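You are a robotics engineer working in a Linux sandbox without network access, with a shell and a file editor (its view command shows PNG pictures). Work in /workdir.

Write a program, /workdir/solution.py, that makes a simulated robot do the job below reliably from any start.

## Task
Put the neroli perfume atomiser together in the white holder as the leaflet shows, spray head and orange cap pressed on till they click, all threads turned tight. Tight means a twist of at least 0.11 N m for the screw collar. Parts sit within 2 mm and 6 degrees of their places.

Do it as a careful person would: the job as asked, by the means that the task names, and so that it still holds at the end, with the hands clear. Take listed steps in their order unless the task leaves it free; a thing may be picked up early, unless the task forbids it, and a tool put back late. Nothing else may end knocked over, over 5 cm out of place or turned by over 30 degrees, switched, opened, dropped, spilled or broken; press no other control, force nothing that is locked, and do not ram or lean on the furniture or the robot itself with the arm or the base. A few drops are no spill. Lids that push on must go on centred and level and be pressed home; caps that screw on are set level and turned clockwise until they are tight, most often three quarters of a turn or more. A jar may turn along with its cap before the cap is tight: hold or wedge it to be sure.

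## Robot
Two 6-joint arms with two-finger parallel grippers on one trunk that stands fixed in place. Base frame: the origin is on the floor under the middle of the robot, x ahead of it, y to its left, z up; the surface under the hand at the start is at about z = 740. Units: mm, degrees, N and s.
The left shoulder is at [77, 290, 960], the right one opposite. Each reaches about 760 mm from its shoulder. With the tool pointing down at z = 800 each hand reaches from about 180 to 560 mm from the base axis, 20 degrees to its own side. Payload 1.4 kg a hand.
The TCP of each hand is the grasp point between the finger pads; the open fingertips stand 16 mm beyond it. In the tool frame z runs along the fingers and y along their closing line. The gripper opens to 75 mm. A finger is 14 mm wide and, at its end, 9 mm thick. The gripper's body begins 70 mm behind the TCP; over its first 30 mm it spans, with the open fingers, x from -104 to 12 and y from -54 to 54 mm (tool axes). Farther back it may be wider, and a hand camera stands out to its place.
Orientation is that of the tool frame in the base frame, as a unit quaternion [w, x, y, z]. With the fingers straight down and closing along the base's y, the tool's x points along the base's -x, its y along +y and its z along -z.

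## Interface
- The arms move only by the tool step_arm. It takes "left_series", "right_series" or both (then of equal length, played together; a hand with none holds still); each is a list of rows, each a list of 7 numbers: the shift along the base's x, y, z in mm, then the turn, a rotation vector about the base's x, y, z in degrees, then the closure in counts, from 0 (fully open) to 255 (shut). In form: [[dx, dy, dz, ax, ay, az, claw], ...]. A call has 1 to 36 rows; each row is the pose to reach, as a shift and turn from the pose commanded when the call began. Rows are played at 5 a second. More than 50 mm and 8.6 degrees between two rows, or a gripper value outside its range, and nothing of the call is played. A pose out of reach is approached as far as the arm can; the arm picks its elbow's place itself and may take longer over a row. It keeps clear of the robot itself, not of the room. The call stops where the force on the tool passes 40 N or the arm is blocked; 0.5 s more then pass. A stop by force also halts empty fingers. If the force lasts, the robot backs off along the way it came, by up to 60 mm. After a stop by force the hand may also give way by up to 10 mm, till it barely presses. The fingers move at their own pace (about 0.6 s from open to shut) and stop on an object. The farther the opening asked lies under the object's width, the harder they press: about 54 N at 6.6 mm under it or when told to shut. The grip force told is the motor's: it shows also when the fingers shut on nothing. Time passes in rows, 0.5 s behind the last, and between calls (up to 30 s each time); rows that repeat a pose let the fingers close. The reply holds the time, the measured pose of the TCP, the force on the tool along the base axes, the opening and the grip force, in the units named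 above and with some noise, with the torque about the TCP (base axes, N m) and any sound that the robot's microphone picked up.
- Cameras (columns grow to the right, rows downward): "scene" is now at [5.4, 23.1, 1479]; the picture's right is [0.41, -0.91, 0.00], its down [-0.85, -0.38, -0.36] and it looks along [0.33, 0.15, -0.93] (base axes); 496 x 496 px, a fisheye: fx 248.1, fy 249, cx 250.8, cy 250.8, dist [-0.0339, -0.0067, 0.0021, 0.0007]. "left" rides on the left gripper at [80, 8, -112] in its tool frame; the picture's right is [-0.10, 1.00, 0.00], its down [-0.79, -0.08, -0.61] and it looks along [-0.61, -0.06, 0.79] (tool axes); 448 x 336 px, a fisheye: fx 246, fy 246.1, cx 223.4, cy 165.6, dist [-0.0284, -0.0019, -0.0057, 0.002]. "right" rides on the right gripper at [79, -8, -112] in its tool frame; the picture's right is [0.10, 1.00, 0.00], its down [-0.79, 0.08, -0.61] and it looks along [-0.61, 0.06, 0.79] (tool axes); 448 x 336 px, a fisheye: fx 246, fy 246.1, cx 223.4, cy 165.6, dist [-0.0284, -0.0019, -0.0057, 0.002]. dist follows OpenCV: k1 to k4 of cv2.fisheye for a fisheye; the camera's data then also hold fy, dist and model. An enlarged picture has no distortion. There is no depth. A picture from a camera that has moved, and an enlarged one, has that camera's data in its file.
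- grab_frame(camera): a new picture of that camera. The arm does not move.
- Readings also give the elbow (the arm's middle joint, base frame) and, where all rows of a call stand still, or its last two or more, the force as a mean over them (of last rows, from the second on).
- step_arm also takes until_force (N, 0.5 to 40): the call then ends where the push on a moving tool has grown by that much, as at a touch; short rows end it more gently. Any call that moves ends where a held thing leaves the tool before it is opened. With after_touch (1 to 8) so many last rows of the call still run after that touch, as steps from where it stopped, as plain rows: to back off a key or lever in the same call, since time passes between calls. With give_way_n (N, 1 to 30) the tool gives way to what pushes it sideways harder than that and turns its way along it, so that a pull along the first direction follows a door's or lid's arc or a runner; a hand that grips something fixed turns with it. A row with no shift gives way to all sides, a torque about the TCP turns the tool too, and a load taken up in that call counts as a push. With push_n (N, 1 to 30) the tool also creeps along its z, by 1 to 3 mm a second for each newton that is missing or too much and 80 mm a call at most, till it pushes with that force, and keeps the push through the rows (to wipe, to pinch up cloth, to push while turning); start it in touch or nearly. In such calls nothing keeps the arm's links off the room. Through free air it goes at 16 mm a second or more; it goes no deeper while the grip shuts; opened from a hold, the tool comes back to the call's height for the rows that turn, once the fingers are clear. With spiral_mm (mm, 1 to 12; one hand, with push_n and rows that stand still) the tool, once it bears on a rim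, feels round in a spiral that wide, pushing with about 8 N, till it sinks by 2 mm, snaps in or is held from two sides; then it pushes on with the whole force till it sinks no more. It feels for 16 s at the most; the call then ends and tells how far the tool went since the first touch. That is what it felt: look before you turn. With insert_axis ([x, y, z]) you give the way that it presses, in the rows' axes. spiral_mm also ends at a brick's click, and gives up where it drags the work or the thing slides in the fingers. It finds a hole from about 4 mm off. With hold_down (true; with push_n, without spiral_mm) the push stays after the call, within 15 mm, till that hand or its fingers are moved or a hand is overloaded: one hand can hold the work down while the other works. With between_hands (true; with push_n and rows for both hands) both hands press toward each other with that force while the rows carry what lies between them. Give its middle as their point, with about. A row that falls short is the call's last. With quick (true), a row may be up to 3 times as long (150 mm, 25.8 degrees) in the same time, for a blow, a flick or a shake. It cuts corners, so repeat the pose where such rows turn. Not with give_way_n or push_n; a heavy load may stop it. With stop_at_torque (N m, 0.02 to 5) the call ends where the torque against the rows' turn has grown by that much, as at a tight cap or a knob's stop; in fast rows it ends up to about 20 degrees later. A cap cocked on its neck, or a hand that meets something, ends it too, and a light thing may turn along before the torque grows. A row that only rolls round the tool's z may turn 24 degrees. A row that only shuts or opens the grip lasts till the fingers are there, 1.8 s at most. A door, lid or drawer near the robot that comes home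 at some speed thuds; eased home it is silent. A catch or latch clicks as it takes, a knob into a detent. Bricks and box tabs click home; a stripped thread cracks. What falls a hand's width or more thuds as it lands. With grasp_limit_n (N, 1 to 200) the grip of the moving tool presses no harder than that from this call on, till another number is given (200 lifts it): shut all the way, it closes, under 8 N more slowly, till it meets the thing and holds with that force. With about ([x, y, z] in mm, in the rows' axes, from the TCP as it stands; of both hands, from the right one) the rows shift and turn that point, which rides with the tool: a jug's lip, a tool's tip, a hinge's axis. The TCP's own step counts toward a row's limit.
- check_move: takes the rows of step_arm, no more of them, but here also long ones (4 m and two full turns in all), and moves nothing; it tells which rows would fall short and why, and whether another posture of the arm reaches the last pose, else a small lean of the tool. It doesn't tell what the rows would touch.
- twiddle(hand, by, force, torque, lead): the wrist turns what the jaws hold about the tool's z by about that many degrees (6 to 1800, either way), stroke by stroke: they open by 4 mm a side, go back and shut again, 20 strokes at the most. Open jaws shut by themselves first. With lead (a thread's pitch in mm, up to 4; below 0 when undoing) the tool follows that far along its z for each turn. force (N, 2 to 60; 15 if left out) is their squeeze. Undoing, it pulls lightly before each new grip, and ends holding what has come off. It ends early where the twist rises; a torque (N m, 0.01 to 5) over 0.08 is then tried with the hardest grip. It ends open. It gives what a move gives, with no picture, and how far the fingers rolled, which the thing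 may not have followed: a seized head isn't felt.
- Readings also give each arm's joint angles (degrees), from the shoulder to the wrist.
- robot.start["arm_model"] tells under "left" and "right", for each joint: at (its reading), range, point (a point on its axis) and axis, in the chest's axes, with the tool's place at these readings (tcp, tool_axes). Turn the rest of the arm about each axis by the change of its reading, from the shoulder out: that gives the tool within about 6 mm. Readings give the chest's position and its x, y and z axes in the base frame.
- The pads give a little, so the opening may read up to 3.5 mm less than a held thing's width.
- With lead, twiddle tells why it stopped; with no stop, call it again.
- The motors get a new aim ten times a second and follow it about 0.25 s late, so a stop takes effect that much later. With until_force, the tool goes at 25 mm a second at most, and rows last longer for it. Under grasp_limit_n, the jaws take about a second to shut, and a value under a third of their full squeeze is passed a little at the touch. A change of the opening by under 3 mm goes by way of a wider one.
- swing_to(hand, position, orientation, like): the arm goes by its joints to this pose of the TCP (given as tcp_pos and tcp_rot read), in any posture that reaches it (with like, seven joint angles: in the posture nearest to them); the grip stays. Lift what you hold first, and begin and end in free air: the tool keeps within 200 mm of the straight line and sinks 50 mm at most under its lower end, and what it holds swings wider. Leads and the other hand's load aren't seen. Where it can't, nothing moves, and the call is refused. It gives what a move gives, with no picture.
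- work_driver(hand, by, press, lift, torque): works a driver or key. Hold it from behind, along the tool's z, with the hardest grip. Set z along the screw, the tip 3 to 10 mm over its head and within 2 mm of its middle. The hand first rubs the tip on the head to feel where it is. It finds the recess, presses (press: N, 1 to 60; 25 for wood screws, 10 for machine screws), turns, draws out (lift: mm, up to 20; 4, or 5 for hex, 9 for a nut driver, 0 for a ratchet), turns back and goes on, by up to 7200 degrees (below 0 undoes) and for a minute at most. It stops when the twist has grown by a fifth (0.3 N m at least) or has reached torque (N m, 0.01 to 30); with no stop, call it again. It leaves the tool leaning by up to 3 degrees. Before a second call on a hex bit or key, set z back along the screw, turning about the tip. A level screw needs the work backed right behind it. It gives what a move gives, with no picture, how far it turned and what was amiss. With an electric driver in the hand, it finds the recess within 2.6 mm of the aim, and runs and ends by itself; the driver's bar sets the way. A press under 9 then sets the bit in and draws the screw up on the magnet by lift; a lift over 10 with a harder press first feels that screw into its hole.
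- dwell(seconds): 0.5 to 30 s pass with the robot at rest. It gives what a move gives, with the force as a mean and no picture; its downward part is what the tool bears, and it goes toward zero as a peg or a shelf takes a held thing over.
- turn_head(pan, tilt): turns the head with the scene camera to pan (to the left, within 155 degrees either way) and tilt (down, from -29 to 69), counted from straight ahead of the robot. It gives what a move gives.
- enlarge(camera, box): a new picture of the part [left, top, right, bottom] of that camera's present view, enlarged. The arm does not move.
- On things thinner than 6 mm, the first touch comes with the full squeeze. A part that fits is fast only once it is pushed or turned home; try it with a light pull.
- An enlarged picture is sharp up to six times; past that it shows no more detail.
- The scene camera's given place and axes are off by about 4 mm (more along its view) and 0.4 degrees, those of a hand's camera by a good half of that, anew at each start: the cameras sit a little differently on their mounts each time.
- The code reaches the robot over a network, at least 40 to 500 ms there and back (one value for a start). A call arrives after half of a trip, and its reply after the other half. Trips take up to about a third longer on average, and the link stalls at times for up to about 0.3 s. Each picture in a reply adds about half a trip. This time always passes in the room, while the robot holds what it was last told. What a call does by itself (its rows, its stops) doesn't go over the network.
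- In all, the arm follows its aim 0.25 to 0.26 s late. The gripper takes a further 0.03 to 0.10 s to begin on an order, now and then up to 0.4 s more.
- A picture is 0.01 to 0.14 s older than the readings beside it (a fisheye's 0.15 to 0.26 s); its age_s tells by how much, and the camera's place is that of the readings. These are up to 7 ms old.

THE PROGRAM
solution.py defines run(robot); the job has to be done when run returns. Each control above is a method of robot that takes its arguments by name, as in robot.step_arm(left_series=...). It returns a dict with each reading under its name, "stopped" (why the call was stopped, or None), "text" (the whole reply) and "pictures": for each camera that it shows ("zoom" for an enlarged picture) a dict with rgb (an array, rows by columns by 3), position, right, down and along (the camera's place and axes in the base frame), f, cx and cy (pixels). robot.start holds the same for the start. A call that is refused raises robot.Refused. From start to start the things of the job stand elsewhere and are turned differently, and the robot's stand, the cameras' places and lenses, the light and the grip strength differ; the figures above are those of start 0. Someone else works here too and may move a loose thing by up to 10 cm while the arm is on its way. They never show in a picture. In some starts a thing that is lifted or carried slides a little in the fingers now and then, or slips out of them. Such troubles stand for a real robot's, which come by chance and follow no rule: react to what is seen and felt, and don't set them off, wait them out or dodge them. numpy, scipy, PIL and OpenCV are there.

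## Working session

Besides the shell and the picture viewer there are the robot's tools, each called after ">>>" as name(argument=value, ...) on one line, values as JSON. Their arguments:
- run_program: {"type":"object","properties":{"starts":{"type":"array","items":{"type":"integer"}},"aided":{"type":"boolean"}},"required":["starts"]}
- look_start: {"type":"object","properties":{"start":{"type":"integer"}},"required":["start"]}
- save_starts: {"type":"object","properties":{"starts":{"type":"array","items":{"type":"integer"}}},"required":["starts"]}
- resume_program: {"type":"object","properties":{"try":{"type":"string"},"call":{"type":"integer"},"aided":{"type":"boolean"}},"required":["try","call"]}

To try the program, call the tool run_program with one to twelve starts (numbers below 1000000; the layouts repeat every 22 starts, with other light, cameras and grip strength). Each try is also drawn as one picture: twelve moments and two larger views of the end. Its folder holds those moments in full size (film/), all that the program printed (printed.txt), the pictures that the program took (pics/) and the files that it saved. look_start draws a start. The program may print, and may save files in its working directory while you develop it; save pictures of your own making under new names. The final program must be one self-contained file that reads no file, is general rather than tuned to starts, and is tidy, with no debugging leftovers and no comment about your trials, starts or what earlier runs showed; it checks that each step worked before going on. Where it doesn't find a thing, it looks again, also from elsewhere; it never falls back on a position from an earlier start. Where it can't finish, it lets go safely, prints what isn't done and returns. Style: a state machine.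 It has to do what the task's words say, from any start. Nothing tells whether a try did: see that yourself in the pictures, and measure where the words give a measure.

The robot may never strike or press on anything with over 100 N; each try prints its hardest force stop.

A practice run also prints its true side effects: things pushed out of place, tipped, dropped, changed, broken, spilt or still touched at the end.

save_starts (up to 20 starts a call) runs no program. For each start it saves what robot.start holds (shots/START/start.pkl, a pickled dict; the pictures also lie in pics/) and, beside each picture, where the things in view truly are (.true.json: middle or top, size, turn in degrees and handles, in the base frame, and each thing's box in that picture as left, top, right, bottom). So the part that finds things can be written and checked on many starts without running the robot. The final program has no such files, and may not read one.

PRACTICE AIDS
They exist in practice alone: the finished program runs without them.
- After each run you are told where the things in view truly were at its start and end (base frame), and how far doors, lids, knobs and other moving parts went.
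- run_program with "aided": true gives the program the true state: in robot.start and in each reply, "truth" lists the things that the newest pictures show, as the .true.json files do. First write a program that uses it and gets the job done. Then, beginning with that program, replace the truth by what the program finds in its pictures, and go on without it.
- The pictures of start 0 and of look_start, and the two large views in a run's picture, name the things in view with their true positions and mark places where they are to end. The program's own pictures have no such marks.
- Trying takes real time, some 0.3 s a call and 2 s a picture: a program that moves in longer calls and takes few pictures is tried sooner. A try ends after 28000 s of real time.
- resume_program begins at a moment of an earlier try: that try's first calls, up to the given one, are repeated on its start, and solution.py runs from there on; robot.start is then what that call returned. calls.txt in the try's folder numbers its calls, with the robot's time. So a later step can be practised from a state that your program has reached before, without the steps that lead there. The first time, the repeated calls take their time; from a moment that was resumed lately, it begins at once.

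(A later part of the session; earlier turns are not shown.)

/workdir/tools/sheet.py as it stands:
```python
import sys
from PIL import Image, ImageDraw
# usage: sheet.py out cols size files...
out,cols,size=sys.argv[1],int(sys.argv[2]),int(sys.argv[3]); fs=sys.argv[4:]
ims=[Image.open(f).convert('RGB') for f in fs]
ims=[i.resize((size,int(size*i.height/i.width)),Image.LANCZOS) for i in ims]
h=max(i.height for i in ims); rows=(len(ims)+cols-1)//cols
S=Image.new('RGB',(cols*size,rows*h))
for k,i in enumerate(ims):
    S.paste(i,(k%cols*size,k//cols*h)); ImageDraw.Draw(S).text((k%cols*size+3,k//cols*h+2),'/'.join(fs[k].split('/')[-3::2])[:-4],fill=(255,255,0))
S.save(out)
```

```bash
cd /workdir; cat src/g_plan.py src/i_run.py; cat exp/dev.py exp/r1.py exp/r3.py
```

```text
# ---------------------------------------------------------------- choosing a hand and a grip

LEANS = (0, 8, 15, 22, 29, 35, 40, 45, 51)
BACKWARD_LEANS = (-33, -26, -14)
CARRY_Z = 868.0
SPARE = 7.0

# A grip on a part: the hand's yaw from where the part faces, its lean, and whether it takes only the part's upper side.
Grip = collections.namedtuple("Grip", "yaw lean shallow")
# A hand takes the part with a grip and, with a yaw and a lean, fits it or else sets it down on a spot of the table.
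Plan = collections.namedtuple("Plan", "cost hand grip yaw lean spot")


def tips_level(axes):
    """How high the lowest point of the fingertips is over the TCP."""
    return min((axes @ (x, 0, FINGER_TIP_Z))[2] for x in (FINGER_NEAR_X, FINGER_LEVELS[0][1]))


def tool_on(part, place, yaw, lean):
    """The tool's pose that grips the upright part at this place."""
    axes = hand_axes(yaw, lean)
    pad = axes @ (1 + max(lean, 0) / 30, 0, FINGER_TIP_Z - part.pad_depth)
    return pose(place[:3, 3] + (-pad[0], -pad[1], part.tip_height - tips_level(axes)), axes)


def tool_for(part, place, grip):
    """The tool's pose for this grip on the part, however that lies."""
    if stands(place):
        return tool_on(part, place, facing(place) + grip.yaw, grip.lean)
    axes = hand_axes(facing(place) + grip.yaw, grip.lean)
    point = carry(place, Z * part.hold) - axes[:, 2] * (FINGER_TIP_Z - part.pad_depth)
    point += axes[:, 1] * (axes[:, 1] @ (carry(place, part.middle) - point))
    low, high = part.levels(place)
    point[2] = max(point[2], low + 3.5 - tips_level(axes), grip.shallow * (high - 13 - tips_level(axes)))
    return pose(point, axes)


def grip_widths(part, place, tool):
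    """The least and the greatest width at which these fingers may stop on the part."""
    line = place[:3, :3].T @ tool[:3, 1]
    along = int(np.abs(line).argmax())
    widest = (2 * part.half_size[0], 2 * part.half_size[1], np.ptp(part.span))[along]
    if part.period or along == 2:
        return widest, widest
    return part.grip_width, part.grip_width if stands(place) else widest


class Clearance:
    """How high things stand at each spot of the table: for sure, and then perhaps within a few margins.

    The head sees the other things from one side only, so that they seem longer along its line of sight than they are.
    """

    MARGINS = (2, 6, 12, 22)
    ALONG_SIGHT = cell_of([GRID + reach * unit(GRID) for reach in (-18, 0, 18)])

    def __init__(self, others, places):
        known = np.zeros_like(others)
        for thing, place in places.items():
            for block in blocks_of(thing):
                points = carry(place, block)
                outline = cv2.convexHull(cell_of(points)[:, ::-1].astype(np.int32))
                known = np.maximum(known, cv2.fillConvexPoly(np.zeros_like(known), outline, float(points[:, 2].max())))
        sure = np.maximum(others[self.ALONG_SIGHT[..., 0], self.ALONG_SIGHT[..., 1]].min(axis=0), np.minimum(others, TABLE_Z + 24))
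        self.maps = np.array([np.maximum(known, sure)]
                             + [cv2.dilate(np.maximum(known, others), disc(margin / CELL)) for margin in self.MARGINS])

    def gaps(self, points):
        """For each map, the least height of these points over what is below them."""
        cells = cell_of(points)
        return (points[:, 2] - self.maps[:, cells[:, 0], cells[:, 1]]).min(axis=1)

    def cost(self, tool, width):
        """A price for how near the hand comes to things; the farther from the TCP, the less sure is a point's height."""
        points = hand_points(round(width))
        placed = carry(tool, points) - 0.04 * np.outer(np.hypot(points[:, 0], points[:, 2]), Z)
        return float(np.array([100, 22, 12, 4, 0.7]) @ (self.gaps(placed) < 1.5))

    def hidden_share(self, eye, points):
        """The share of the points that things on the table hide from the eye."""
        rays = points[:, None] + (eye - points)[:, None] * np.linspace(0.04, 0.9, 30)[None, :, None]
        cells = cell_of(rays)
        return float((rays[..., 2] < self.maps[0][cells[..., 0], cells[..., 1]] - 1).any(axis=1).mean())


def posture_cost(side, tools):
    room = min(posture(side, tool)[2] for tool in tools)
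    return 50 / room if room > 3 else 150 - room


def view_pose(side, tool):
    """A pose back along the fingers from this one, at carrying height."""
    return eased(side, tool, lambda view: view @ pose(Z * max(CARRY_Z + 20 - view[2, 3], 40) / view[2, 2]))


def set_down_pose(part, held, yaw, lean, spot):
    """The tool's pose in which the part, held like this, touches the table at the spot."""
    return part.resting(hand_axes(yaw, lean) @ held[:3, :3], spot) @ inverse(held)


def pitch_of(held, lean):
    """By how much more a hand must lean to hold the part upright; None if it holds the part by its ends."""
    axis = hand_axes(0, lean) @ held[:3, 2]
    return None if abs(axis[1]) > 0.7 else np.degrees(np.arctan2(axis[0], axis[2]))


class Planner:
    """Chooses how to bring a part to the work: at once, or by way of a spot where it is set down a better way."""

    DETOUR = 6.0

    def __init__(self, hands, part, places, fitted, others, spots):
        self.hands, self.part, self.holder = hands, part, places[HOLDER]
        rest = {thing: place for thing, place in places.items() if thing is not part}
        self.on_table = Clearance(others, rest)
        self.at_work = Clearance(others, {thing: place for thing, place in rest.items() if thing not in fitted})
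        away = np.linalg.norm(spots - self.holder[:2, 3], axis=1)
        cells = cell_of(spots)
        crowded = cv2.dilate(self.on_table.maps[-1], disc(20 / CELL))[cells[:, 0], cells[:, 1]] > TABLE_Z + 1
        self.spots = spots[(away > 100) & (away < 330) & ~crowded]

    @staticmethod
    def cost(hand, tool, width, clearance, lift, seen=None):
        """The price of a pose of the hand, from which it must be able to rise by lift and to see some points."""
        askew = wrap(heading(tool[:3, 1]) - 90 - heading(tool[:3, 3] - arm_base(hand.side)))
        if abs(askew) > 120:
            return 1000.0
        cost = posture_cost(hand.side, [tool, raised(tool, lift)]) + (askew / 70) ** 2
        if cost < 100:
            cost += min(posture_cost(hand.side, [raised(tool, max(lift, CARRY_Z - tool[2, 3]))]), 8) / 2
            gaps = (gap_between(tool, shunned) for shunned in hand.shunned)
            cost += sum(6 * np.exp(-(angle / 20) ** 2) for distance, angle in gaps if distance < 190)
            cost += clearance.cost(tool, width + 2 * SPARE)
            if seen is not None:
                cost += 8 * clearance.hidden_share(carry(raised(tool, 15), hand.mount[:3, 3]), seen)
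        return cost

    def picks(self, place, leans, step=12, clearance=None):
        """For each hand, lean and kind of grip on the part, the cheapest grip: its cost, hand, grip, tool and width."""
        part = self.part
        if lies(place):
            kinds = [(0,), (180,)] + ([(90, 270)] if np.ptp(part.span) < 55 else [])
        else:
            kinds = [(90, 270), (0, 180)] if part.period else [range(0, 360, step)]
        seen = carry(place, part.corners() * (0.9, 0.9, 0) + Z * (part.span[1] / 3 if stands(place) else part.hold))
        depths = (False, True) if lies(place) and part is FLASK else (False,)
        for hand, lean, yaws, shallow in itertools.product(self.hands, leans, kinds, depths):
            options = []
            for grip in (Grip(yaw, lean, shallow) for yaw in yaws):
                tool = tool_for(part, place, grip)
                width = grip_widths(part, place, tool)[1]
                cost = self.cost(hand, tool, width, clearance or self.on_table, np.abs(part.span).max() + 15, seen)
                options.append((cost + 3 * shallow, hand, grip, tool, width))
            yield min(options, key=lambda option: option[0])

    def easiest(self, place):
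        return min(self.picks(place, LEANS, 6), key=lambda option: option[0])

    def outlook(self, place):
        """Roughly what it costs to bring the part from this place to the work."""
        return min([plan.cost for plan in self.direct(place)] + [self.easiest(place)[0] + 2 * self.DETOUR])

    def fit(self, hand, held, width, lean, step=12):
        """The cheapest yaw for fitting the part, held like this, and its cost."""
        part = self.part
        yaws = range(0, 360, step)
        if part.period:
            yaws = heading(self.holder[:3, 0]) - heading(hand_axes(0, lean) @ held[:3, 0]) + np.array([0, 180])
        rim = carry(self.holder, HOLDER.corners()[4:] + 2 * Z)
        options = []
        for yaw in yaws:
            axes = hand_axes(yaw, lean)
            tool = pose(self.holder[:3, 3] + Z * part.seat - axes @ held[:3, 3], axes)
            options.append((self.cost(hand, tool, width, self.at_work, part.clear - part.seat + 15, rim), yaw))
        cost, yaw = min(options)
        return cost + ((lean - 15) / 16) ** 2 + 1.2 * max(abs(lean) - 38, 0) + 4 * (part is FLASK and width < 40), yaw

    def direct(self, place, leans=LEANS, step=12):
        """Plans that take the part from this place straight to the work."""
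        for cost, hand, grip, tool, width in self.picks(place, leans, step):
            held = inverse(tool) @ place
            pitch = pitch_of(held, grip.lean)
            if cost < 500 and pitch is not None and -40 < grip.lean + pitch < 54:
                extra, yaw = self.fit(hand, held, width, grip.lean + pitch, step)
                yield Plan(cost + extra, hand, grip, yaw, grip.lean + pitch, None)

    def turns(self, held, lean):
        """The leans that set the part down at rest, no less upright than it is; each with the lean that the hand may take."""
        pitch = pitch_of(held, lean)
        if pitch is None:
            return [(lean, lean)]
        aims = [aim for aim in (0, 90, -90, 180) if abs(aim) < abs(pitch) + 45 and (aim or self.part is not PUMP)]
        leans = [lean + wrap(pitch - aim) for aim in aims]
        return [(exact, np.clip(exact, -34, 50)) for exact in leans if -47 < exact < 66]

    def remainder(self, place):
        """Roughly what the job will still cost with the part at rest like this."""
        if stands(place) or self.part is PUMP:
            leans = (15, 29) if stands(place) else (51,)
            return min((plan.cost for plan in self.direct(place, leans, 36)), default=1000)
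        costs = [cost for cost, _, grip, tool, _ in self.picks(place, (-26, 45, 51), 36)
                 if any(abs(exact - grip.lean) > 45 for exact, _ in self.turns(inverse(tool) @ place, grip.lean))]
        return min(costs, default=1000) + (self.DETOUR + 6) * (1 if lies(place) else 2)

    def set_downs(self, hand, held, width, lean):
        """For some yaws of a hand that leans so, the cheapest spot: its cost, the yaw and the spot."""
        base = arm_base(hand.side)[:2]
        spots = [spot for spot in self.spots if 220 < np.linalg.norm(spot - base) < 520]
        for askew in range(-100, 101, 25):
            options = []
            for spot in spots:
                yaw = heading(spot - base) + askew
                cost = self.cost(hand, set_down_pose(self.part, held, yaw, lean, spot), width, self.on_table, 60)
                options.append((cost + np.linalg.norm(spot - self.holder[:2, 3]) / 150, yaw, spot))
            yield from sorted(options, key=lambda option: option[0])[:2]

    def detours(self, place):
        """Plans that set the part down on the table first."""
        openings = []
        for cost, hand, grip, tool, width in self.picks(place, LEANS + BACKWARD_LEANS, 6):
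            held = inverse(tool) @ place
            for exact, lean in self.turns(held, grip.lean):
                tilt = angle_between(hand_axes(0, exact) @ held[:3, 2], Z)
                cost_so_far = cost + abs(exact - lean) / 4 + (lean / 40) ** 2
                openings.append((cost_so_far + tilt / 7, cost_so_far, hand, grip, held, width, exact, lean, round(tilt / 90)))
        openings.sort(key=lambda opening: opening[0])
        tried = collections.Counter()
        for _, cost, hand, grip, held, width, exact, lean, quarter_turns in openings:
            tried[quarter_turns] += 1
            if tried[quarter_turns] <= 3:
                for extra, yaw, spot in self.set_downs(hand, held, width, lean):
                    if extra < 100:
                        rest = self.part.resting(hand_axes(yaw, exact) @ held[:3, :3], spot)
                        yield Plan(cost + extra + self.DETOUR + self.remainder(rest), hand, grip, yaw, lean, spot)

    def best(self, place):
        """The cheapest plan for the part at this place, on the table or on the work."""
        if stands(place) and np.linalg.norm((place - self.holder)[:2, 3]) < 8:
            plans = [Plan(cost + ((grip.lean - 15) / 16) ** 2, hand, grip, facing(place) + grip.yaw, grip.lean, None)
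                     for cost, hand, grip, _, _ in self.picks(place, LEANS, clearance=self.at_work)]
        else:
            plans = list(self.direct(place))
            if min((plan.cost for plan in plans), default=1000) > 2 * self.DETOUR:
                plans += [*self.direct(place, step=4), *self.detours(place)]
        return min(plans, key=lambda plan: plan.cost, default=None)

    def view_of_work(self, hand):
        """A pose from which the hand's camera has the holder well in view."""
        rim = carry(self.holder, HOLDER.corners()[4:] + 2 * Z)
        tools = [tool_on(COLLAR, raised(self.holder, 60), yaw, lean) for yaw in range(0, 360, 12) for lean in (15, 29, 40)]
        return view_pose(hand.side, min(tools, key=lambda tool: self.cost(hand, tool, 59, self.at_work, 60, rim)))

    def search_pose(self, hand, target, askew):
        """A pose high over the table from which the hand's camera looks aslant at the target."""
        yaw = heading(target - arm_base(hand.side)) + askew
        return eased(hand.side, pose(np.r_[target[:2], CARRY_Z + 60] - turn(Z * yaw) @ (120, 0, 0), hand_axes(yaw, 15)))


def stroke_yaws(hand, place, lean, first, clearance):
    """The yaws, clockwise from the first, through which the hand can turn the collar."""
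    yaws = []
    for yaw in first - np.arange(0, 151, 5):
        tool = tool_on(COLLAR, place, yaw, lean)
        if posture(hand.side, hand.reading_at(tool))[2] < 14 or clearance.cost(tool, 40) > 10:
            break
        yaws.append(yaw)
    return yaws


def plan_strokes(hand, place, clearance):
    """The lean and the yaws of a long stroke for screwing the collar."""
    bearing = heading(place[:3, 3] - arm_base(hand.side))
    options = [(lean, stroke_yaws(hand, place, lean, bearing + first, clearance))
               for lean in LEANS[1:-1] for first in (75, 60, 45, 30, 15, 0)]
    return max(options, key=lambda option: len(option[1]) - option[0] / 3)


def run(robot):
    job, state = Job(robot), "start"
    while state:
        try:
            state = getattr(job, state)()
        except Exception as trouble:
            print(f"{state}: {trouble}")
            state = "give_up" if job.retreats or isinstance(trouble, Hopeless) or not job.todo else "regain"


# ======================= dev overlay (never in the final program)
import pickle, io, time, traceback, os, resource
np.set_printoptions(precision=1,suppress=True,linewidth=200)
_LOG=[None]; T0=time.time()
def log(*a):
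    if _LOG[0] is None: _LOG[0]=open('log.txt','w')
    print(*a,file=_LOG[0],flush=True)
class Rec:
    def __init__(s,robot,n=0):
        s.r=robot; s.start=robot.start; s.Refused=robot.Refused; s.n=n; s.f=open('rec.pkl','wb'); s.tag=None; s.truth={}
        s.put('start',{},robot.start)
    def put(s,name,kw,r):
        d={k:v for k,v in r.items() if k!='pictures'}
        d['pictures']={c:{k:v for k,v in p.items() if k!='rgb'} for c,p in r.get('pictures',{}).items()}
        for t in r.get('truth',[]) or []: s.truth[t['name']]=t
        pickle.dump(dict(n=s.n,name=name,kw=kw,r=d,tag=s.tag),s.f); s.f.flush()
        if name in('step_arm','twiddle','dwell'):
            for h in('left','right'):
                if h+'_series' in kw or kw.get('hand')==h:
                    rows=kw.get(h+'_series',[[]]); o={k:v for k,v in kw.items() if 'series' not in k}
                    extra=[l for l in r['text'].split('\n') if not l.startswith(('left_','right_','chest','clock','head pan')) and 'joints allow' not in l and 'stops so far' not in l]
                    log(f"  {s.n} {h[0]} {len(rows)}x{np.array(rows[-1])} {o or ''} -> {np.array(r[h+'_tcp_pos'])} F{np.array(r[h+'_contact_force'])} T{r[h+'_torque']} w{r[h+'_width']} g{r[h+'_grip_force']}",*extra)
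    def __getattr__(s,name):
        def f(**kw):
            s.n+=1
            r=getattr(s.r,name)(**kw); s.put(name,kw,r); return r
        return f
REC=[None]
def overlay(P,shape,frame,blockers,text,name):
    im=(255*(P.rgb/255.)**0.7).astype(np.uint8); sc=1.5
    im=cv2.resize(im,None,fx=sc,fy=sc,interpolation=cv2.INTER_CUBIC)
    for u,v in visible_edges(P,shape,frame,blockers,spacing=5)[1]: cv2.circle(im,(int(((u+.5)*sc-.5)*16),int(((v+.5)*sc-.5)*16)),14,(0,255,0),-1,cv2.LINE_AA,4)
    if P.width==448: im=im[::-1,::-1].copy()
    cv2.putText(im,text,(3,20),0,.7,(255,255,0),2,cv2.LINE_AA)
    k=0
    while os.path.exists(f'ov_{REC[0].n:03d}_{k}.jpg'): k+=1
    cv2.imwrite(f'ov_{REC[0].n:03d}_{k}.jpg',im[:,:,::-1])
_best_fit=best_fit
def best_fit(picture,thing,frame,spread,window,blockers,*a,**k):
    fit=_best_fit(picture,thing,frame,spread,window,blockers,*a,**k)
    d=twist_of(inverse(frame)@fit.frame)
    log(f'  {REC[0].n} fit {thing.name} s={fit.support:.2f} n={fit.count} d={d} sig={np.sqrt(np.diag(spread))} f={picture.focal[0]:.0f} dist={np.linalg.norm(frame[:3,3]):.0f}')
    overlay(picture,thing.shape,fit.frame,blockers,f'{REC[0].n} {thing.name} {fit.support:.2f}',thing.name)
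    with open('fits.pkl','ab') as f: _Pk(f).dump(dict(n=REC[0].n,thing=thing.name,frame=frame,fit=fit.frame,support=fit.support,spread=spread,window=window,tag=REC[0].tag,
        pic=dict(rgb=picture.rgb.astype(np.uint8),position=picture.pose[:3,3],right=picture.pose[:3,0],down=picture.pose[:3,1],along=picture.pose[:3,2],f=picture.focal[0],cx=picture.centre[0],cy=picture.centre[1]),blockers=blockers))
    return fit
def _names():
    d={}
    for k,v in globals().items():
        if isinstance(v,Thing): d[id(v)]=k; d[id(v.shape)]=k+'.shape'
        elif isinstance(v,type) and v.__module__==Thing.__module__: d[id(v)]=k
    for s in(-1,1): d[id(FINGER_SOLIDS[s])]=f'FINGER_SOLIDS[{s}]'
    d[id(REC[0])]='REC[0]'
    return d
class _Pk(pickle.Pickler):
    def __init__(s,f): super().__init__(f); s.names=_names()
    def persistent_id(s,o): return s.names.get(id(o))
class _Un(pickle.Unpickler):
    def persistent_load(s,p): return eval(p,globals())
def checkpoint(job,state):
    import gzip
    log(f'== {REC[0].n} {state} {job.part.name if job.todo else 0} t={time.time()-T0:.0f} rss={resource.getrusage(0).ru_maxrss//1024} cpu={time.process_time():.0f}'); REC[0].tag=state
    if state=='plan':
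        b,job.backdrop=job.backdrop,None
        with gzip.open(f'ck_{REC[0].n:03d}_{state}.pk','wb',1) as f: _Pk(f).dump(job)
        job.backdrop=b
def restore(path):
    import gzip
    return _Un(gzip.open(path,'rb')).load()
NAMES={FLASK:'neroli flask',PUMP:'spray pump',COLLAR:'screw collar',HEAD:'spray head',CAP:'perfume overcap',STAND:'pump holder'}
_locate=locate
def locate(picture,thing,middle,known,*a,**k):
    place,worth=_locate(picture,thing,middle,known,*a,**k)
    t=REC[0].truth.get(NAMES.get(thing))
    log(f'  {REC[0].n} locate {thing.name} at {middle[:2]} ->',None if place is None else (place[:2,3],round(heading(place[:3,0]))),f'{worth:.2f}',t and (t['centre'],t['yaw'],t['tilt']))
    with open('locs.pkl','ab') as f: _Pk(f).dump(dict(n=REC[0].n,thing=thing,middle=middle,known=known,place=place,worth=worth,truth=t,args=a,
        pic=dict(rgb=picture.rgb.astype(np.uint8),position=picture.pose[:3,3],right=picture.pose[:3,0],down=picture.pose[:3,1],along=picture.pose[:3,2],f=picture.focal[0],cx=picture.centre[0],cy=picture.centre[1])))
    return place,worth
def run(robot):
    REC[0]=robot=Rec(robot)
    job=Job(robot); state='start'; JOB[0]=job
    while state:
        checkpoint(job,state)
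        try: state=getattr(job,state)()
        except Exception as e:
            log('TROUBLE',e); print(robot.n,state,str(e)[:70])
            if not isinstance(e,(Trouble,Hopeless)): log(traceback.format_exc()); print('EXC')
            state = "give_up" if job.retreats or isinstance(e, Hopeless) or not job.todo else "regain"
JOB=[None]
def run(robot):
    REC[0]=robot=Rec(robot)
    job=Job(robot); state='start'; JOB[0]=job
    while state:
        checkpoint(job,state)
        try: state=getattr(job,state)()
        except Exception as e:
            log('TROUBLE',e); print(robot.n,state,str(e)[:70])
            if not isinstance(e,(Trouble,Hopeless)): log(traceback.format_exc()); print('EXC')
            state = "give_up" if job.retreats or isinstance(e, Hopeless) or not job.todo else "regain"
JOB=[None]

# practice only: open the fingers in mid-carry, to exercise the recovery
import random,re
_rng=random.Random(os.getcwd()); _start=int(re.findall(r'start(\d+)',os.getcwd())[-1]) if 'start' in os.getcwd() else random.randrange(100)
_DROPS=[[FLASK,CAP],[FLASK,CAP,CAP],[FLASK,FLASK,CAP],[FLASK,CAP,PARTS[1+_start//4%3]]][_start%4]
_step=Hand.step
def _dropping_step(self,rows,**options):
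    job=JOB[0]; tag=REC[0].tag
    if self.held in _DROPS and tag in('grasp','carry','insert') and len(rows)>1 and self.tool[2,3]>job.places[self.held][2,3]+self.held.tip_height+8 and not options:
        if _rng.random()<0.3 or tag=='insert':
            _DROPS.remove(self.held); rows=np.array(rows); k=_rng.randrange(len(rows))
            rows=np.r_[rows[:k+1],rows[k:k+1],rows[k:k+1]]; rows[k:,6]=claw_for(self.width+7)
            log('DROP',self.held.name,tag,self.tool[:3,3]); print('DROP',self.held.name)
            _step(self,rows); r=_step(self,[[0]*6+[255]]*4); self.command=with_joints_turned(self.side,self.reading,self.sag)
            raise Trouble(f"the {self.held.name} slipped in the fingers")
    return _step(self,rows,**options)
Hand.step=_dropping_step
```

```bash
cd /workdir; grep -v "^  [0-9]* [lr] " runs/024_start88/log.txt | awk 'NR>1' | tail -150 | cut -c1-220 | head -110
```

```text
hover [  -0.5   -0.3   70.9    0.2   -0.1 -101.8]
== 245 judge collar t=454 rss=243 cpu=41
  246 fit white holder s=0.81 n=438 d=[ 0.2 -0.1 -0.1  0.   0.   0. ] sig=[0.7 0.8 0.7 0.2 0.2 0.2] f=546 dist=186
  247 fit collar s=0.71 n=421 d=[-0.2  0.1  0.1  0.3  0.6 -0. ] sig=[2.8 1.5 2.8 2.  3.7 1.2] f=1319 dist=156
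  247 fit pump s=0.40 n=157 d=[ 0.4  0.1  0.2 -0.   0.   0. ] sig=[0.6 0.6 0.4 0.3 0.3 0.2] f=1319 dist=154
  247 fit pump s=0.43 n=157 d=[ 0.9 -0.3  0.  -0.  -0.  -0. ] sig=[2.6 2.6 2.5 0.5 0.5 0.4] f=1319 dist=154
inserted 0.4744820613124474 [  -0.5   -0.4   57.1    0.5    0.1 -101.6] pump [-0.9 -0.1]
== 247 screw collar t=459 rss=243 cpu=43
strokes 15 41.12516272634768 -108.87483727365232
  251 fit white holder s=0.84 n=403 d=[ 0.2  2.   0.9  0.1  0.4 -0. ] sig=[2.3 2.4 1.6 0.5 0.6 0.4] f=521 dist=184
  252 fit collar s=0.70 n=593 d=[-0.1 -0.3 -0.7  0.1 -0.  -0. ] sig=[0.6 0.6 3.  0.7 0.7 0.7] f=1326 dist=155
stroke False 56.421136645746174 137.0 [470.0, 25.0, 831.0]
  258 fit white holder s=0.85 n=567 d=[ 1.1 -1.2  0.4 -0.   0.   0. ] sig=[1.6 1.6 1.4 0.4 0.4 0.3] f=649 dist=201
  259 fit collar s=0.68 n=578 d=[ 0.3 -0.2 -1.   0.   0.1 -0. ] sig=[0.6 0.6 3.  0.7 0.7 0.7] f=1295 dist=157
stroke False 55.354044188127205 -11.0 [470.0, 25.0, 830.0]
  265 fit white holder s=0.90 n=550 d=[ 0.2 -0.3  0.2 -0.   0.  -0. ] sig=[1.5 1.5 1.3 0.4 0.4 0.3] f=634 dist=200
  266 fit collar s=0.72 n=562 d=[ 0.2 -0.1 -1.3 -0.  -0.1  0. ] sig=[0.6 0.6 3.  0.7 0.7 0.7] f=1273 dist=156
stroke False 54.059127745827595 -160.0 [470.0, 25.0, 829.0]
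  272 fit white holder s=0.89 n=559 d=[ 0.6 -0.7  0.2 -0.   0.   0. ] sig=[1.4 1.4 1.3 0.4 0.4 0.3] f=634 dist=198
  273 fit collar s=0.76 n=565 d=[ 0.3 -0.2 -1.1 -0.  -0.2 -0. ] sig=[0.6 0.6 3.  0.7 0.7 0.7] f=1279 dist=156
stroke False 52.88095506056186 51.0 [470.0, 25.0, 828.0]
  281 fit white holder s=0.90 n=564 d=[ 0.  -0.2  0.1 -0.   0.  -0. ] sig=[1.4 1.4 1.3 0.3 0.3 0.3] f=632 dist=197
  282 fit collar s=0.77 n=560 d=[ 0.2 -0.2 -1.5 -0.1 -0.2 -0. ] sig=[0.6 0.6 3.  0.7 0.7 0.7] f=1271 dist=155
stroke False 51.38712292611024 -96.0 [470.0, 25.0, 826.0]
  298 fit white holder s=0.86 n=525 d=[ 0.7  0.6  0.4  0.1 -0.  -0.1] sig=[1.4 1.5 1.3 0.3 0.4 0.3] f=648 dist=197
  299 fit collar s=0.74 n=558 d=[ 0.3  0.1 -0.2  0.3 -0.   0. ] sig=[0.6 0.6 3.  0.7 0.8 0.7] f=1295 dist=156
stroke True 51.17758688144659 -139.0 [470.0, 25.0, 826.0]
== 299 release collar t=652 rss=243 cpu=48
== 303 verify collar t=657 rss=243 cpu=49
  304 fit white holder s=0.79 n=506 d=[-0.8  0.1  0.5  0.   0.1 -0.1] sig=[0.8 0.9 0.8 0.2 0.3 0.2] f=692 dist=218
  305 fit collar s=0.74 n=490 d=[ 0.6 -0.  -0.1  0.3 -0.   0. ] sig=[0.6 0.6 3.  0.7 0.7 0.7] f=1273 dist=175
placed collar 51.138899410347335
== 305 survey spray head t=662 rss=243 cpu=49
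  310 locate pump stand at [432.7 205. ] -> (array([432.2, 204.6]), 65) 0.96 ([434.0, 204.0, 781.0], -115.0, 0)
  311 locate spray head at [ 449.7 -260.1] -> (array([ 449.7, -260.1]), 0) 0.96 ([453.0, -268.0, 747.0], -108.0, 0)
  312 locate orange cap at [ 517.7 -196. ] -> (array([ 517.7, -196.1]), 0) 0.90 ([522.0, -202.0, 761.0], -14.0, 0)
== 316 plan spray head t=687 rss=245 cpu=53
plan (np.float64(2.754942881476676), 'right', Grip(yaw=0, lean=29, shallow=False), 36, np.float64(29.0), None) tilt 0.0
  320 fit white holder s=0.93 n=196 d=[ 7.6 -4.3  7.7 -1.1 -1.7 -1. ] sig=[20.  19.5 16.5  2.7  2.6  2.7] f=309 dist=232
== 320 approach spray head t=704 rss=245 cpu=55
  322 fit spray head s=0.85 n=123 d=[ -1.7 -10.5  -0.1  -0.2   0.1  -0. ] sig=[9.3 8.8 2.9 0.7 0.7 8. ] f=1135 dist=285
  326 fit spray head s=0.79 n=244 d=[-1.   1.4 -1.7 -0.1  0.1  0. ] sig=[4.5 3.5 2.1 0.6 0.6 2.1] f=1287 dist=161
== 326 grasp spray head t=716 rss=245 cpu=56
at grasp [ 0.5  0.3  0.6 -0.  -0.1  0.1]
  332 fit spray head s=0.84 n=134 d=[ 1.7 -0.1  0.5 -0.1 -0.7 -0. ] sig=[3.  0.9 2.9 1.2 4.  1.2] f=1332 dist=149
== 334 carry spray head t=727 rss=245 cpu=56
TROUBLE the spray head slipped in the fingers
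== 335 regain spray head t=731 rss=245 cpu=56
== 338 survey spray head t=735 rss=245 cpu=56
  341 locate pump stand at [432.2 204.6] -> (array([432.3, 204.6]), 65) 0.95 ([434.0, 204.0, 781.0], -115.0, 0)
  342 locate orange cap at [ 517.7 -196.1] -> (array([ 517.7, -196.1]), 0) 0.85 ([522.0, -202.0, 761.0], -14.0, 0)
  347 locate spray head at [ 458. -278.] -> (array([ 459.2, -280. ]), 0) 0.72 ([464.0, -287.0, 747.0], -147.0, 90)
  347 locate spray head at [ 458. -278.] -> (array([ 462.9, -284.8]), -71) 0.76 ([464.0, -287.0, 747.0], -147.0, 90)
== 347 plan spray head t=755 rss=270 cpu=60
plan (np.float64(3.379826394905484), 'right', Grip(yaw=36, lean=29, shallow=False), 36, np.float64(29.0), None) tilt 0.0
== 348 approach spray head t=761 rss=270 cpu=62
  350 locate spray head at [ 459.2 -280. ] -> (array([ 457.7, -289.6]), 0) 0.63 ([464.0, -287.0, 747.0], -147.0, 90)
  350 locate spray head at [ 459.2 -280. ] -> (array([ 463.8, -293.5]), 128) 0.72 ([464.0, -287.0, 747.0], -147.0, 90)
  351 fit spray head s=0.90 n=124 d=[-0.2  0.4 -0.1  0.4 -0.3 -0. ] sig=[3.5 8.5 8.7 8.  4.  4.1] f=1130 dist=279
== 351 plan spray head t=769 rss=270 cpu=63
plan (np.float64(18.61958465731287), 'right', Grip(yaw=180, lean=51, shallow=False), 144, np.float64(-36.30268862125159), None) tilt 87.30268862125159
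clearing None
== 351 approach spray head t=780 rss=270 cpu=71
  353 locate spray head at [ 460.  -288.8] -> (array([ 458.2, -285.1]), 0) 0.51 ([464.0, -287.0, 747.0], -147.0, 90)
  353 locate spray head at [ 460.  -288.8] -> (array([ 461.1, -290.1]), 128) 0.82 ([464.0, -287.0, 747.0], -147.0, 90)
  354 fit spray head s=0.85 n=92 d=[-0.3 -0.   0.7 -0.3  2.3  0.1] sig=[5.  9.1 8.7 8.  4.1 4.1] f=1094 dist=320
== 354 plan spray head t=795 rss=270 cpu=72
plan (np.float64(21.93710399399907), 'right', Grip(yaw=0, lean=-26, shallow=False), np.float64(51.34019174590991), np.float64(50.0), array([380., 100.])) tilt 90.56867067540402
clearing None
== 354 approach spray head t=807 rss=270 cpu=80
  356 locate spray head at [ 457.7 -284.7] -> (array([ 458. , -287.5]), 0) 0.44 ([464.0, -287.0, 747.0], -147.0, 90)
  356 locate spray head at [ 457.7 -284.7] -> (array([ 462.6, -293. ]), 121) 0.74 ([464.0, -287.0, 747.0], -147.0, 90)
  357 fit spray head s=0.85 n=127 d=[-3.5  0.5 -0.1 -0.3  0.  -0. ] sig=[4.2 8.6 8.7 8.  4.  4.1] f=1143 dist=279
== 357 plan spray head t=822 rss=270 cpu=81
plan (np.float64(19.745289341842906), 'right', Grip(yaw=180, lean=51, shallow=False), 144, np.float64(-38.239209357219465), None) tilt 89.23920935721947
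== 357 approach spray head t=830 rss=270 cpu=86
  359 locate spray head at [ 460.1 -290.9] -> (array([ 457., -284.]), 0) 0.55 ([464.0, -287.0, 747.0], -147.0, 90)
  359 locate spray head at [ 460.1 -290.9] -> (array([ 460. , -288.7]), 129) 0.80 ([464.0, -287.0, 747.0], -147.0, 90)
  360 fit spray head s=0.86 n=90 d=[-1.6 -0.8  5.2  1.3 -0.8  0. ] sig=[3.9 8.9 8.5 8.  4.  4.1] f=1074 dist=321
== 360 plan spray head t=842 rss=270 cpu=88
plan (np.float64(23.69849690098966), 'right', Grip(yaw=90, lean=8, shallow=False), np.float64(-13.13010235415598), 8, array([380., -60.])) tilt 93.28593329849757
== 360 approach spray head t=848 rss=270 cpu=92
  362 locate spray head at [ 459.3 -286.7] -> (array([ 458.6, -291.3]), 0) 0.50 ([464.0, -287.0, 747.0], -147.0, 90)
  362 locate spray head at [ 459.3 -286.7] -> (array([ 463.8, -296.3]), -60) 0.67 ([464.0, -287.0, 747.0], -147.0, 90)
  363 fit spray head s=0.83 n=136 d=[-0.7  0.4  0.1  0.2  0.2  0. ] sig=[3.2 8.4 8.4 8.  4.  4. ] f=1164 dist=264
== 363 plan spray head t=861 rss=270 cpu=94
plan (np.float64(22.186549550315902), 'right', Grip(yaw=180, lean=51, shallow=False), 292, np.float64(-39.773271204064415), None) tilt 90.7732712040644
== 363 approach spray head t=872 rss=270 cpu=101
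  365 locate spray head at [ 460.3 -291.3] -> (array([ 459. , -285.7]), 0) 0.53 ([464.0, -287.0, 747.0], -147.0, 90)
  365 locate spray head at [ 460.3 -291.3] -> (array([ 462.1, -290.9]), 122) 0.79 ([464.0, -287.0, 747.0], -147.0, 90)
  366 fit spray head s=0.90 n=92 d=[0.  0.2 0.1 1.6 2.3 0. ] sig=[3.6 8.8 8.4 8.  4.  4.1] f=1090 dist=319
== 366 plan spray head t=884 rss=270 cpu=102
plan (np.float64(22.056238207790855), 'right', Grip(yaw=0, lean=-26, shallow=False), np.float64(51.34019174590991), np.float64(50.0), array([380., 100.])) tilt 90.43059880739594
== 366 approach spray head t=893 rss=270 cpu=108
  368 locate spray head at [ 458.4 -284.9] -> (array([ 456.7, -288.9]), 0) 0.40 ([464.0, -287.0, 747.0], -147.0, 90)
  368 locate spray head at [ 458.4 -284.9] -> (array([ 461.4, -294.5]), 121) 0.73 ([464.0, -287.0, 747.0], -147.0, 90)
  369 fit spray head s=0.83 n=128 d=[-2.2 -0.3 -0.  -0.4  0.1  0. ] sig=[3.6 8.5 8.5 8.  4.  4. ] f=1152 dist=279
== 369 plan spray head t=904 rss=270 cpu=110
plan (np.float64(19.380098050564804), 'right', Grip(yaw=180, lean=51, shallow=False), 144, np.float64(-38.01257604747353), None) tilt 89.01257604747353
== 369 approach spray head t=911 rss=270 cpu=115
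  371 locate spray head at [ 459.2 -291. ] -> (array([ 458.9, -284.7]), 0) 0.47 ([464.0, -287.0, 747.0], -147.0, 90)
  371 locate spray head at [ 459.2 -291. ] -> (array([ 461.9, -289.5]), 121) 0.81 ([464.0, -287.0, 747.0], -147.0, 90)
  372 fit spray head s=0.88 n=93 d=[0.1 0.1 0.7 0.2 2.1 0.1] sig=[3.5 8.6 8.4 8.  4.  4.1] f=1093 dist=321
== 372 plan spray head t=922 rss=270 cpu=116
plan (np.float64(21.93868612672004), 'right', Grip(yaw=0, lean=-26, shallow=False), np.float64(51.34019174590991), np.float64(50.0), array([380., 100.])) tilt 90.34231670122891
== 372 approach spray head t=930 rss=270 cpu=123
  374 locate spray head at [ 458.5 -284.1] -> (array([ 459.1, -291.7]), 0) 0.37 ([464.0, -287.0, 747.0], -147.0, 90)
  374 locate spray head at [ 458.5 -284.1] -> (array([ 461.8, -294.4]), 121) 0.75 ([464.0, -287.0, 747.0], -147.0, 90)
  375 fit spray head s=0.82 n=126 d=[-1.3  0.2 -0.1 -0.3  0.1  0. ] sig=[3.4 8.4 8.5 8.  4.  4. ] f=1147 dist=279
== 375 plan spray head t=944 rss=270 cpu=124
```

```bash
cd /workdir; d=runs/024_start88; tools/py tools/sheet.py /tmp/a.png 3 420 $d/ov_351_0.jpg $d/ov_354_0.jpg $d/ov_357_0.jpg $d/ov_360_0.jpg $d/ov_363_0.jpg $d/ov_366_0.jpg; ls $d | grep -v "^ov_" | head -50
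```

```text
calls.txt
ck_027_plan.pk
ck_096_plan.pk
ck_164_plan.pk
ck_316_plan.pk
ck_347_plan.pk
ck_351_plan.pk
ck_354_plan.pk
ck_357_plan.pk
ck_360_plan.pk
ck_363_plan.pk
ck_366_plan.pk
ck_369_plan.pk
ck_372_plan.pk
ck_375_plan.pk
ck_378_plan.pk
ck_382_plan.pk
ck_385_plan.pk
ck_388_plan.pk
ck_391_plan.pk
ck_394_plan.pk
film
film.png
fits.pkl
locs.pkl
log.txt
pics
printed.txt
rec.pkl
solution.py
```

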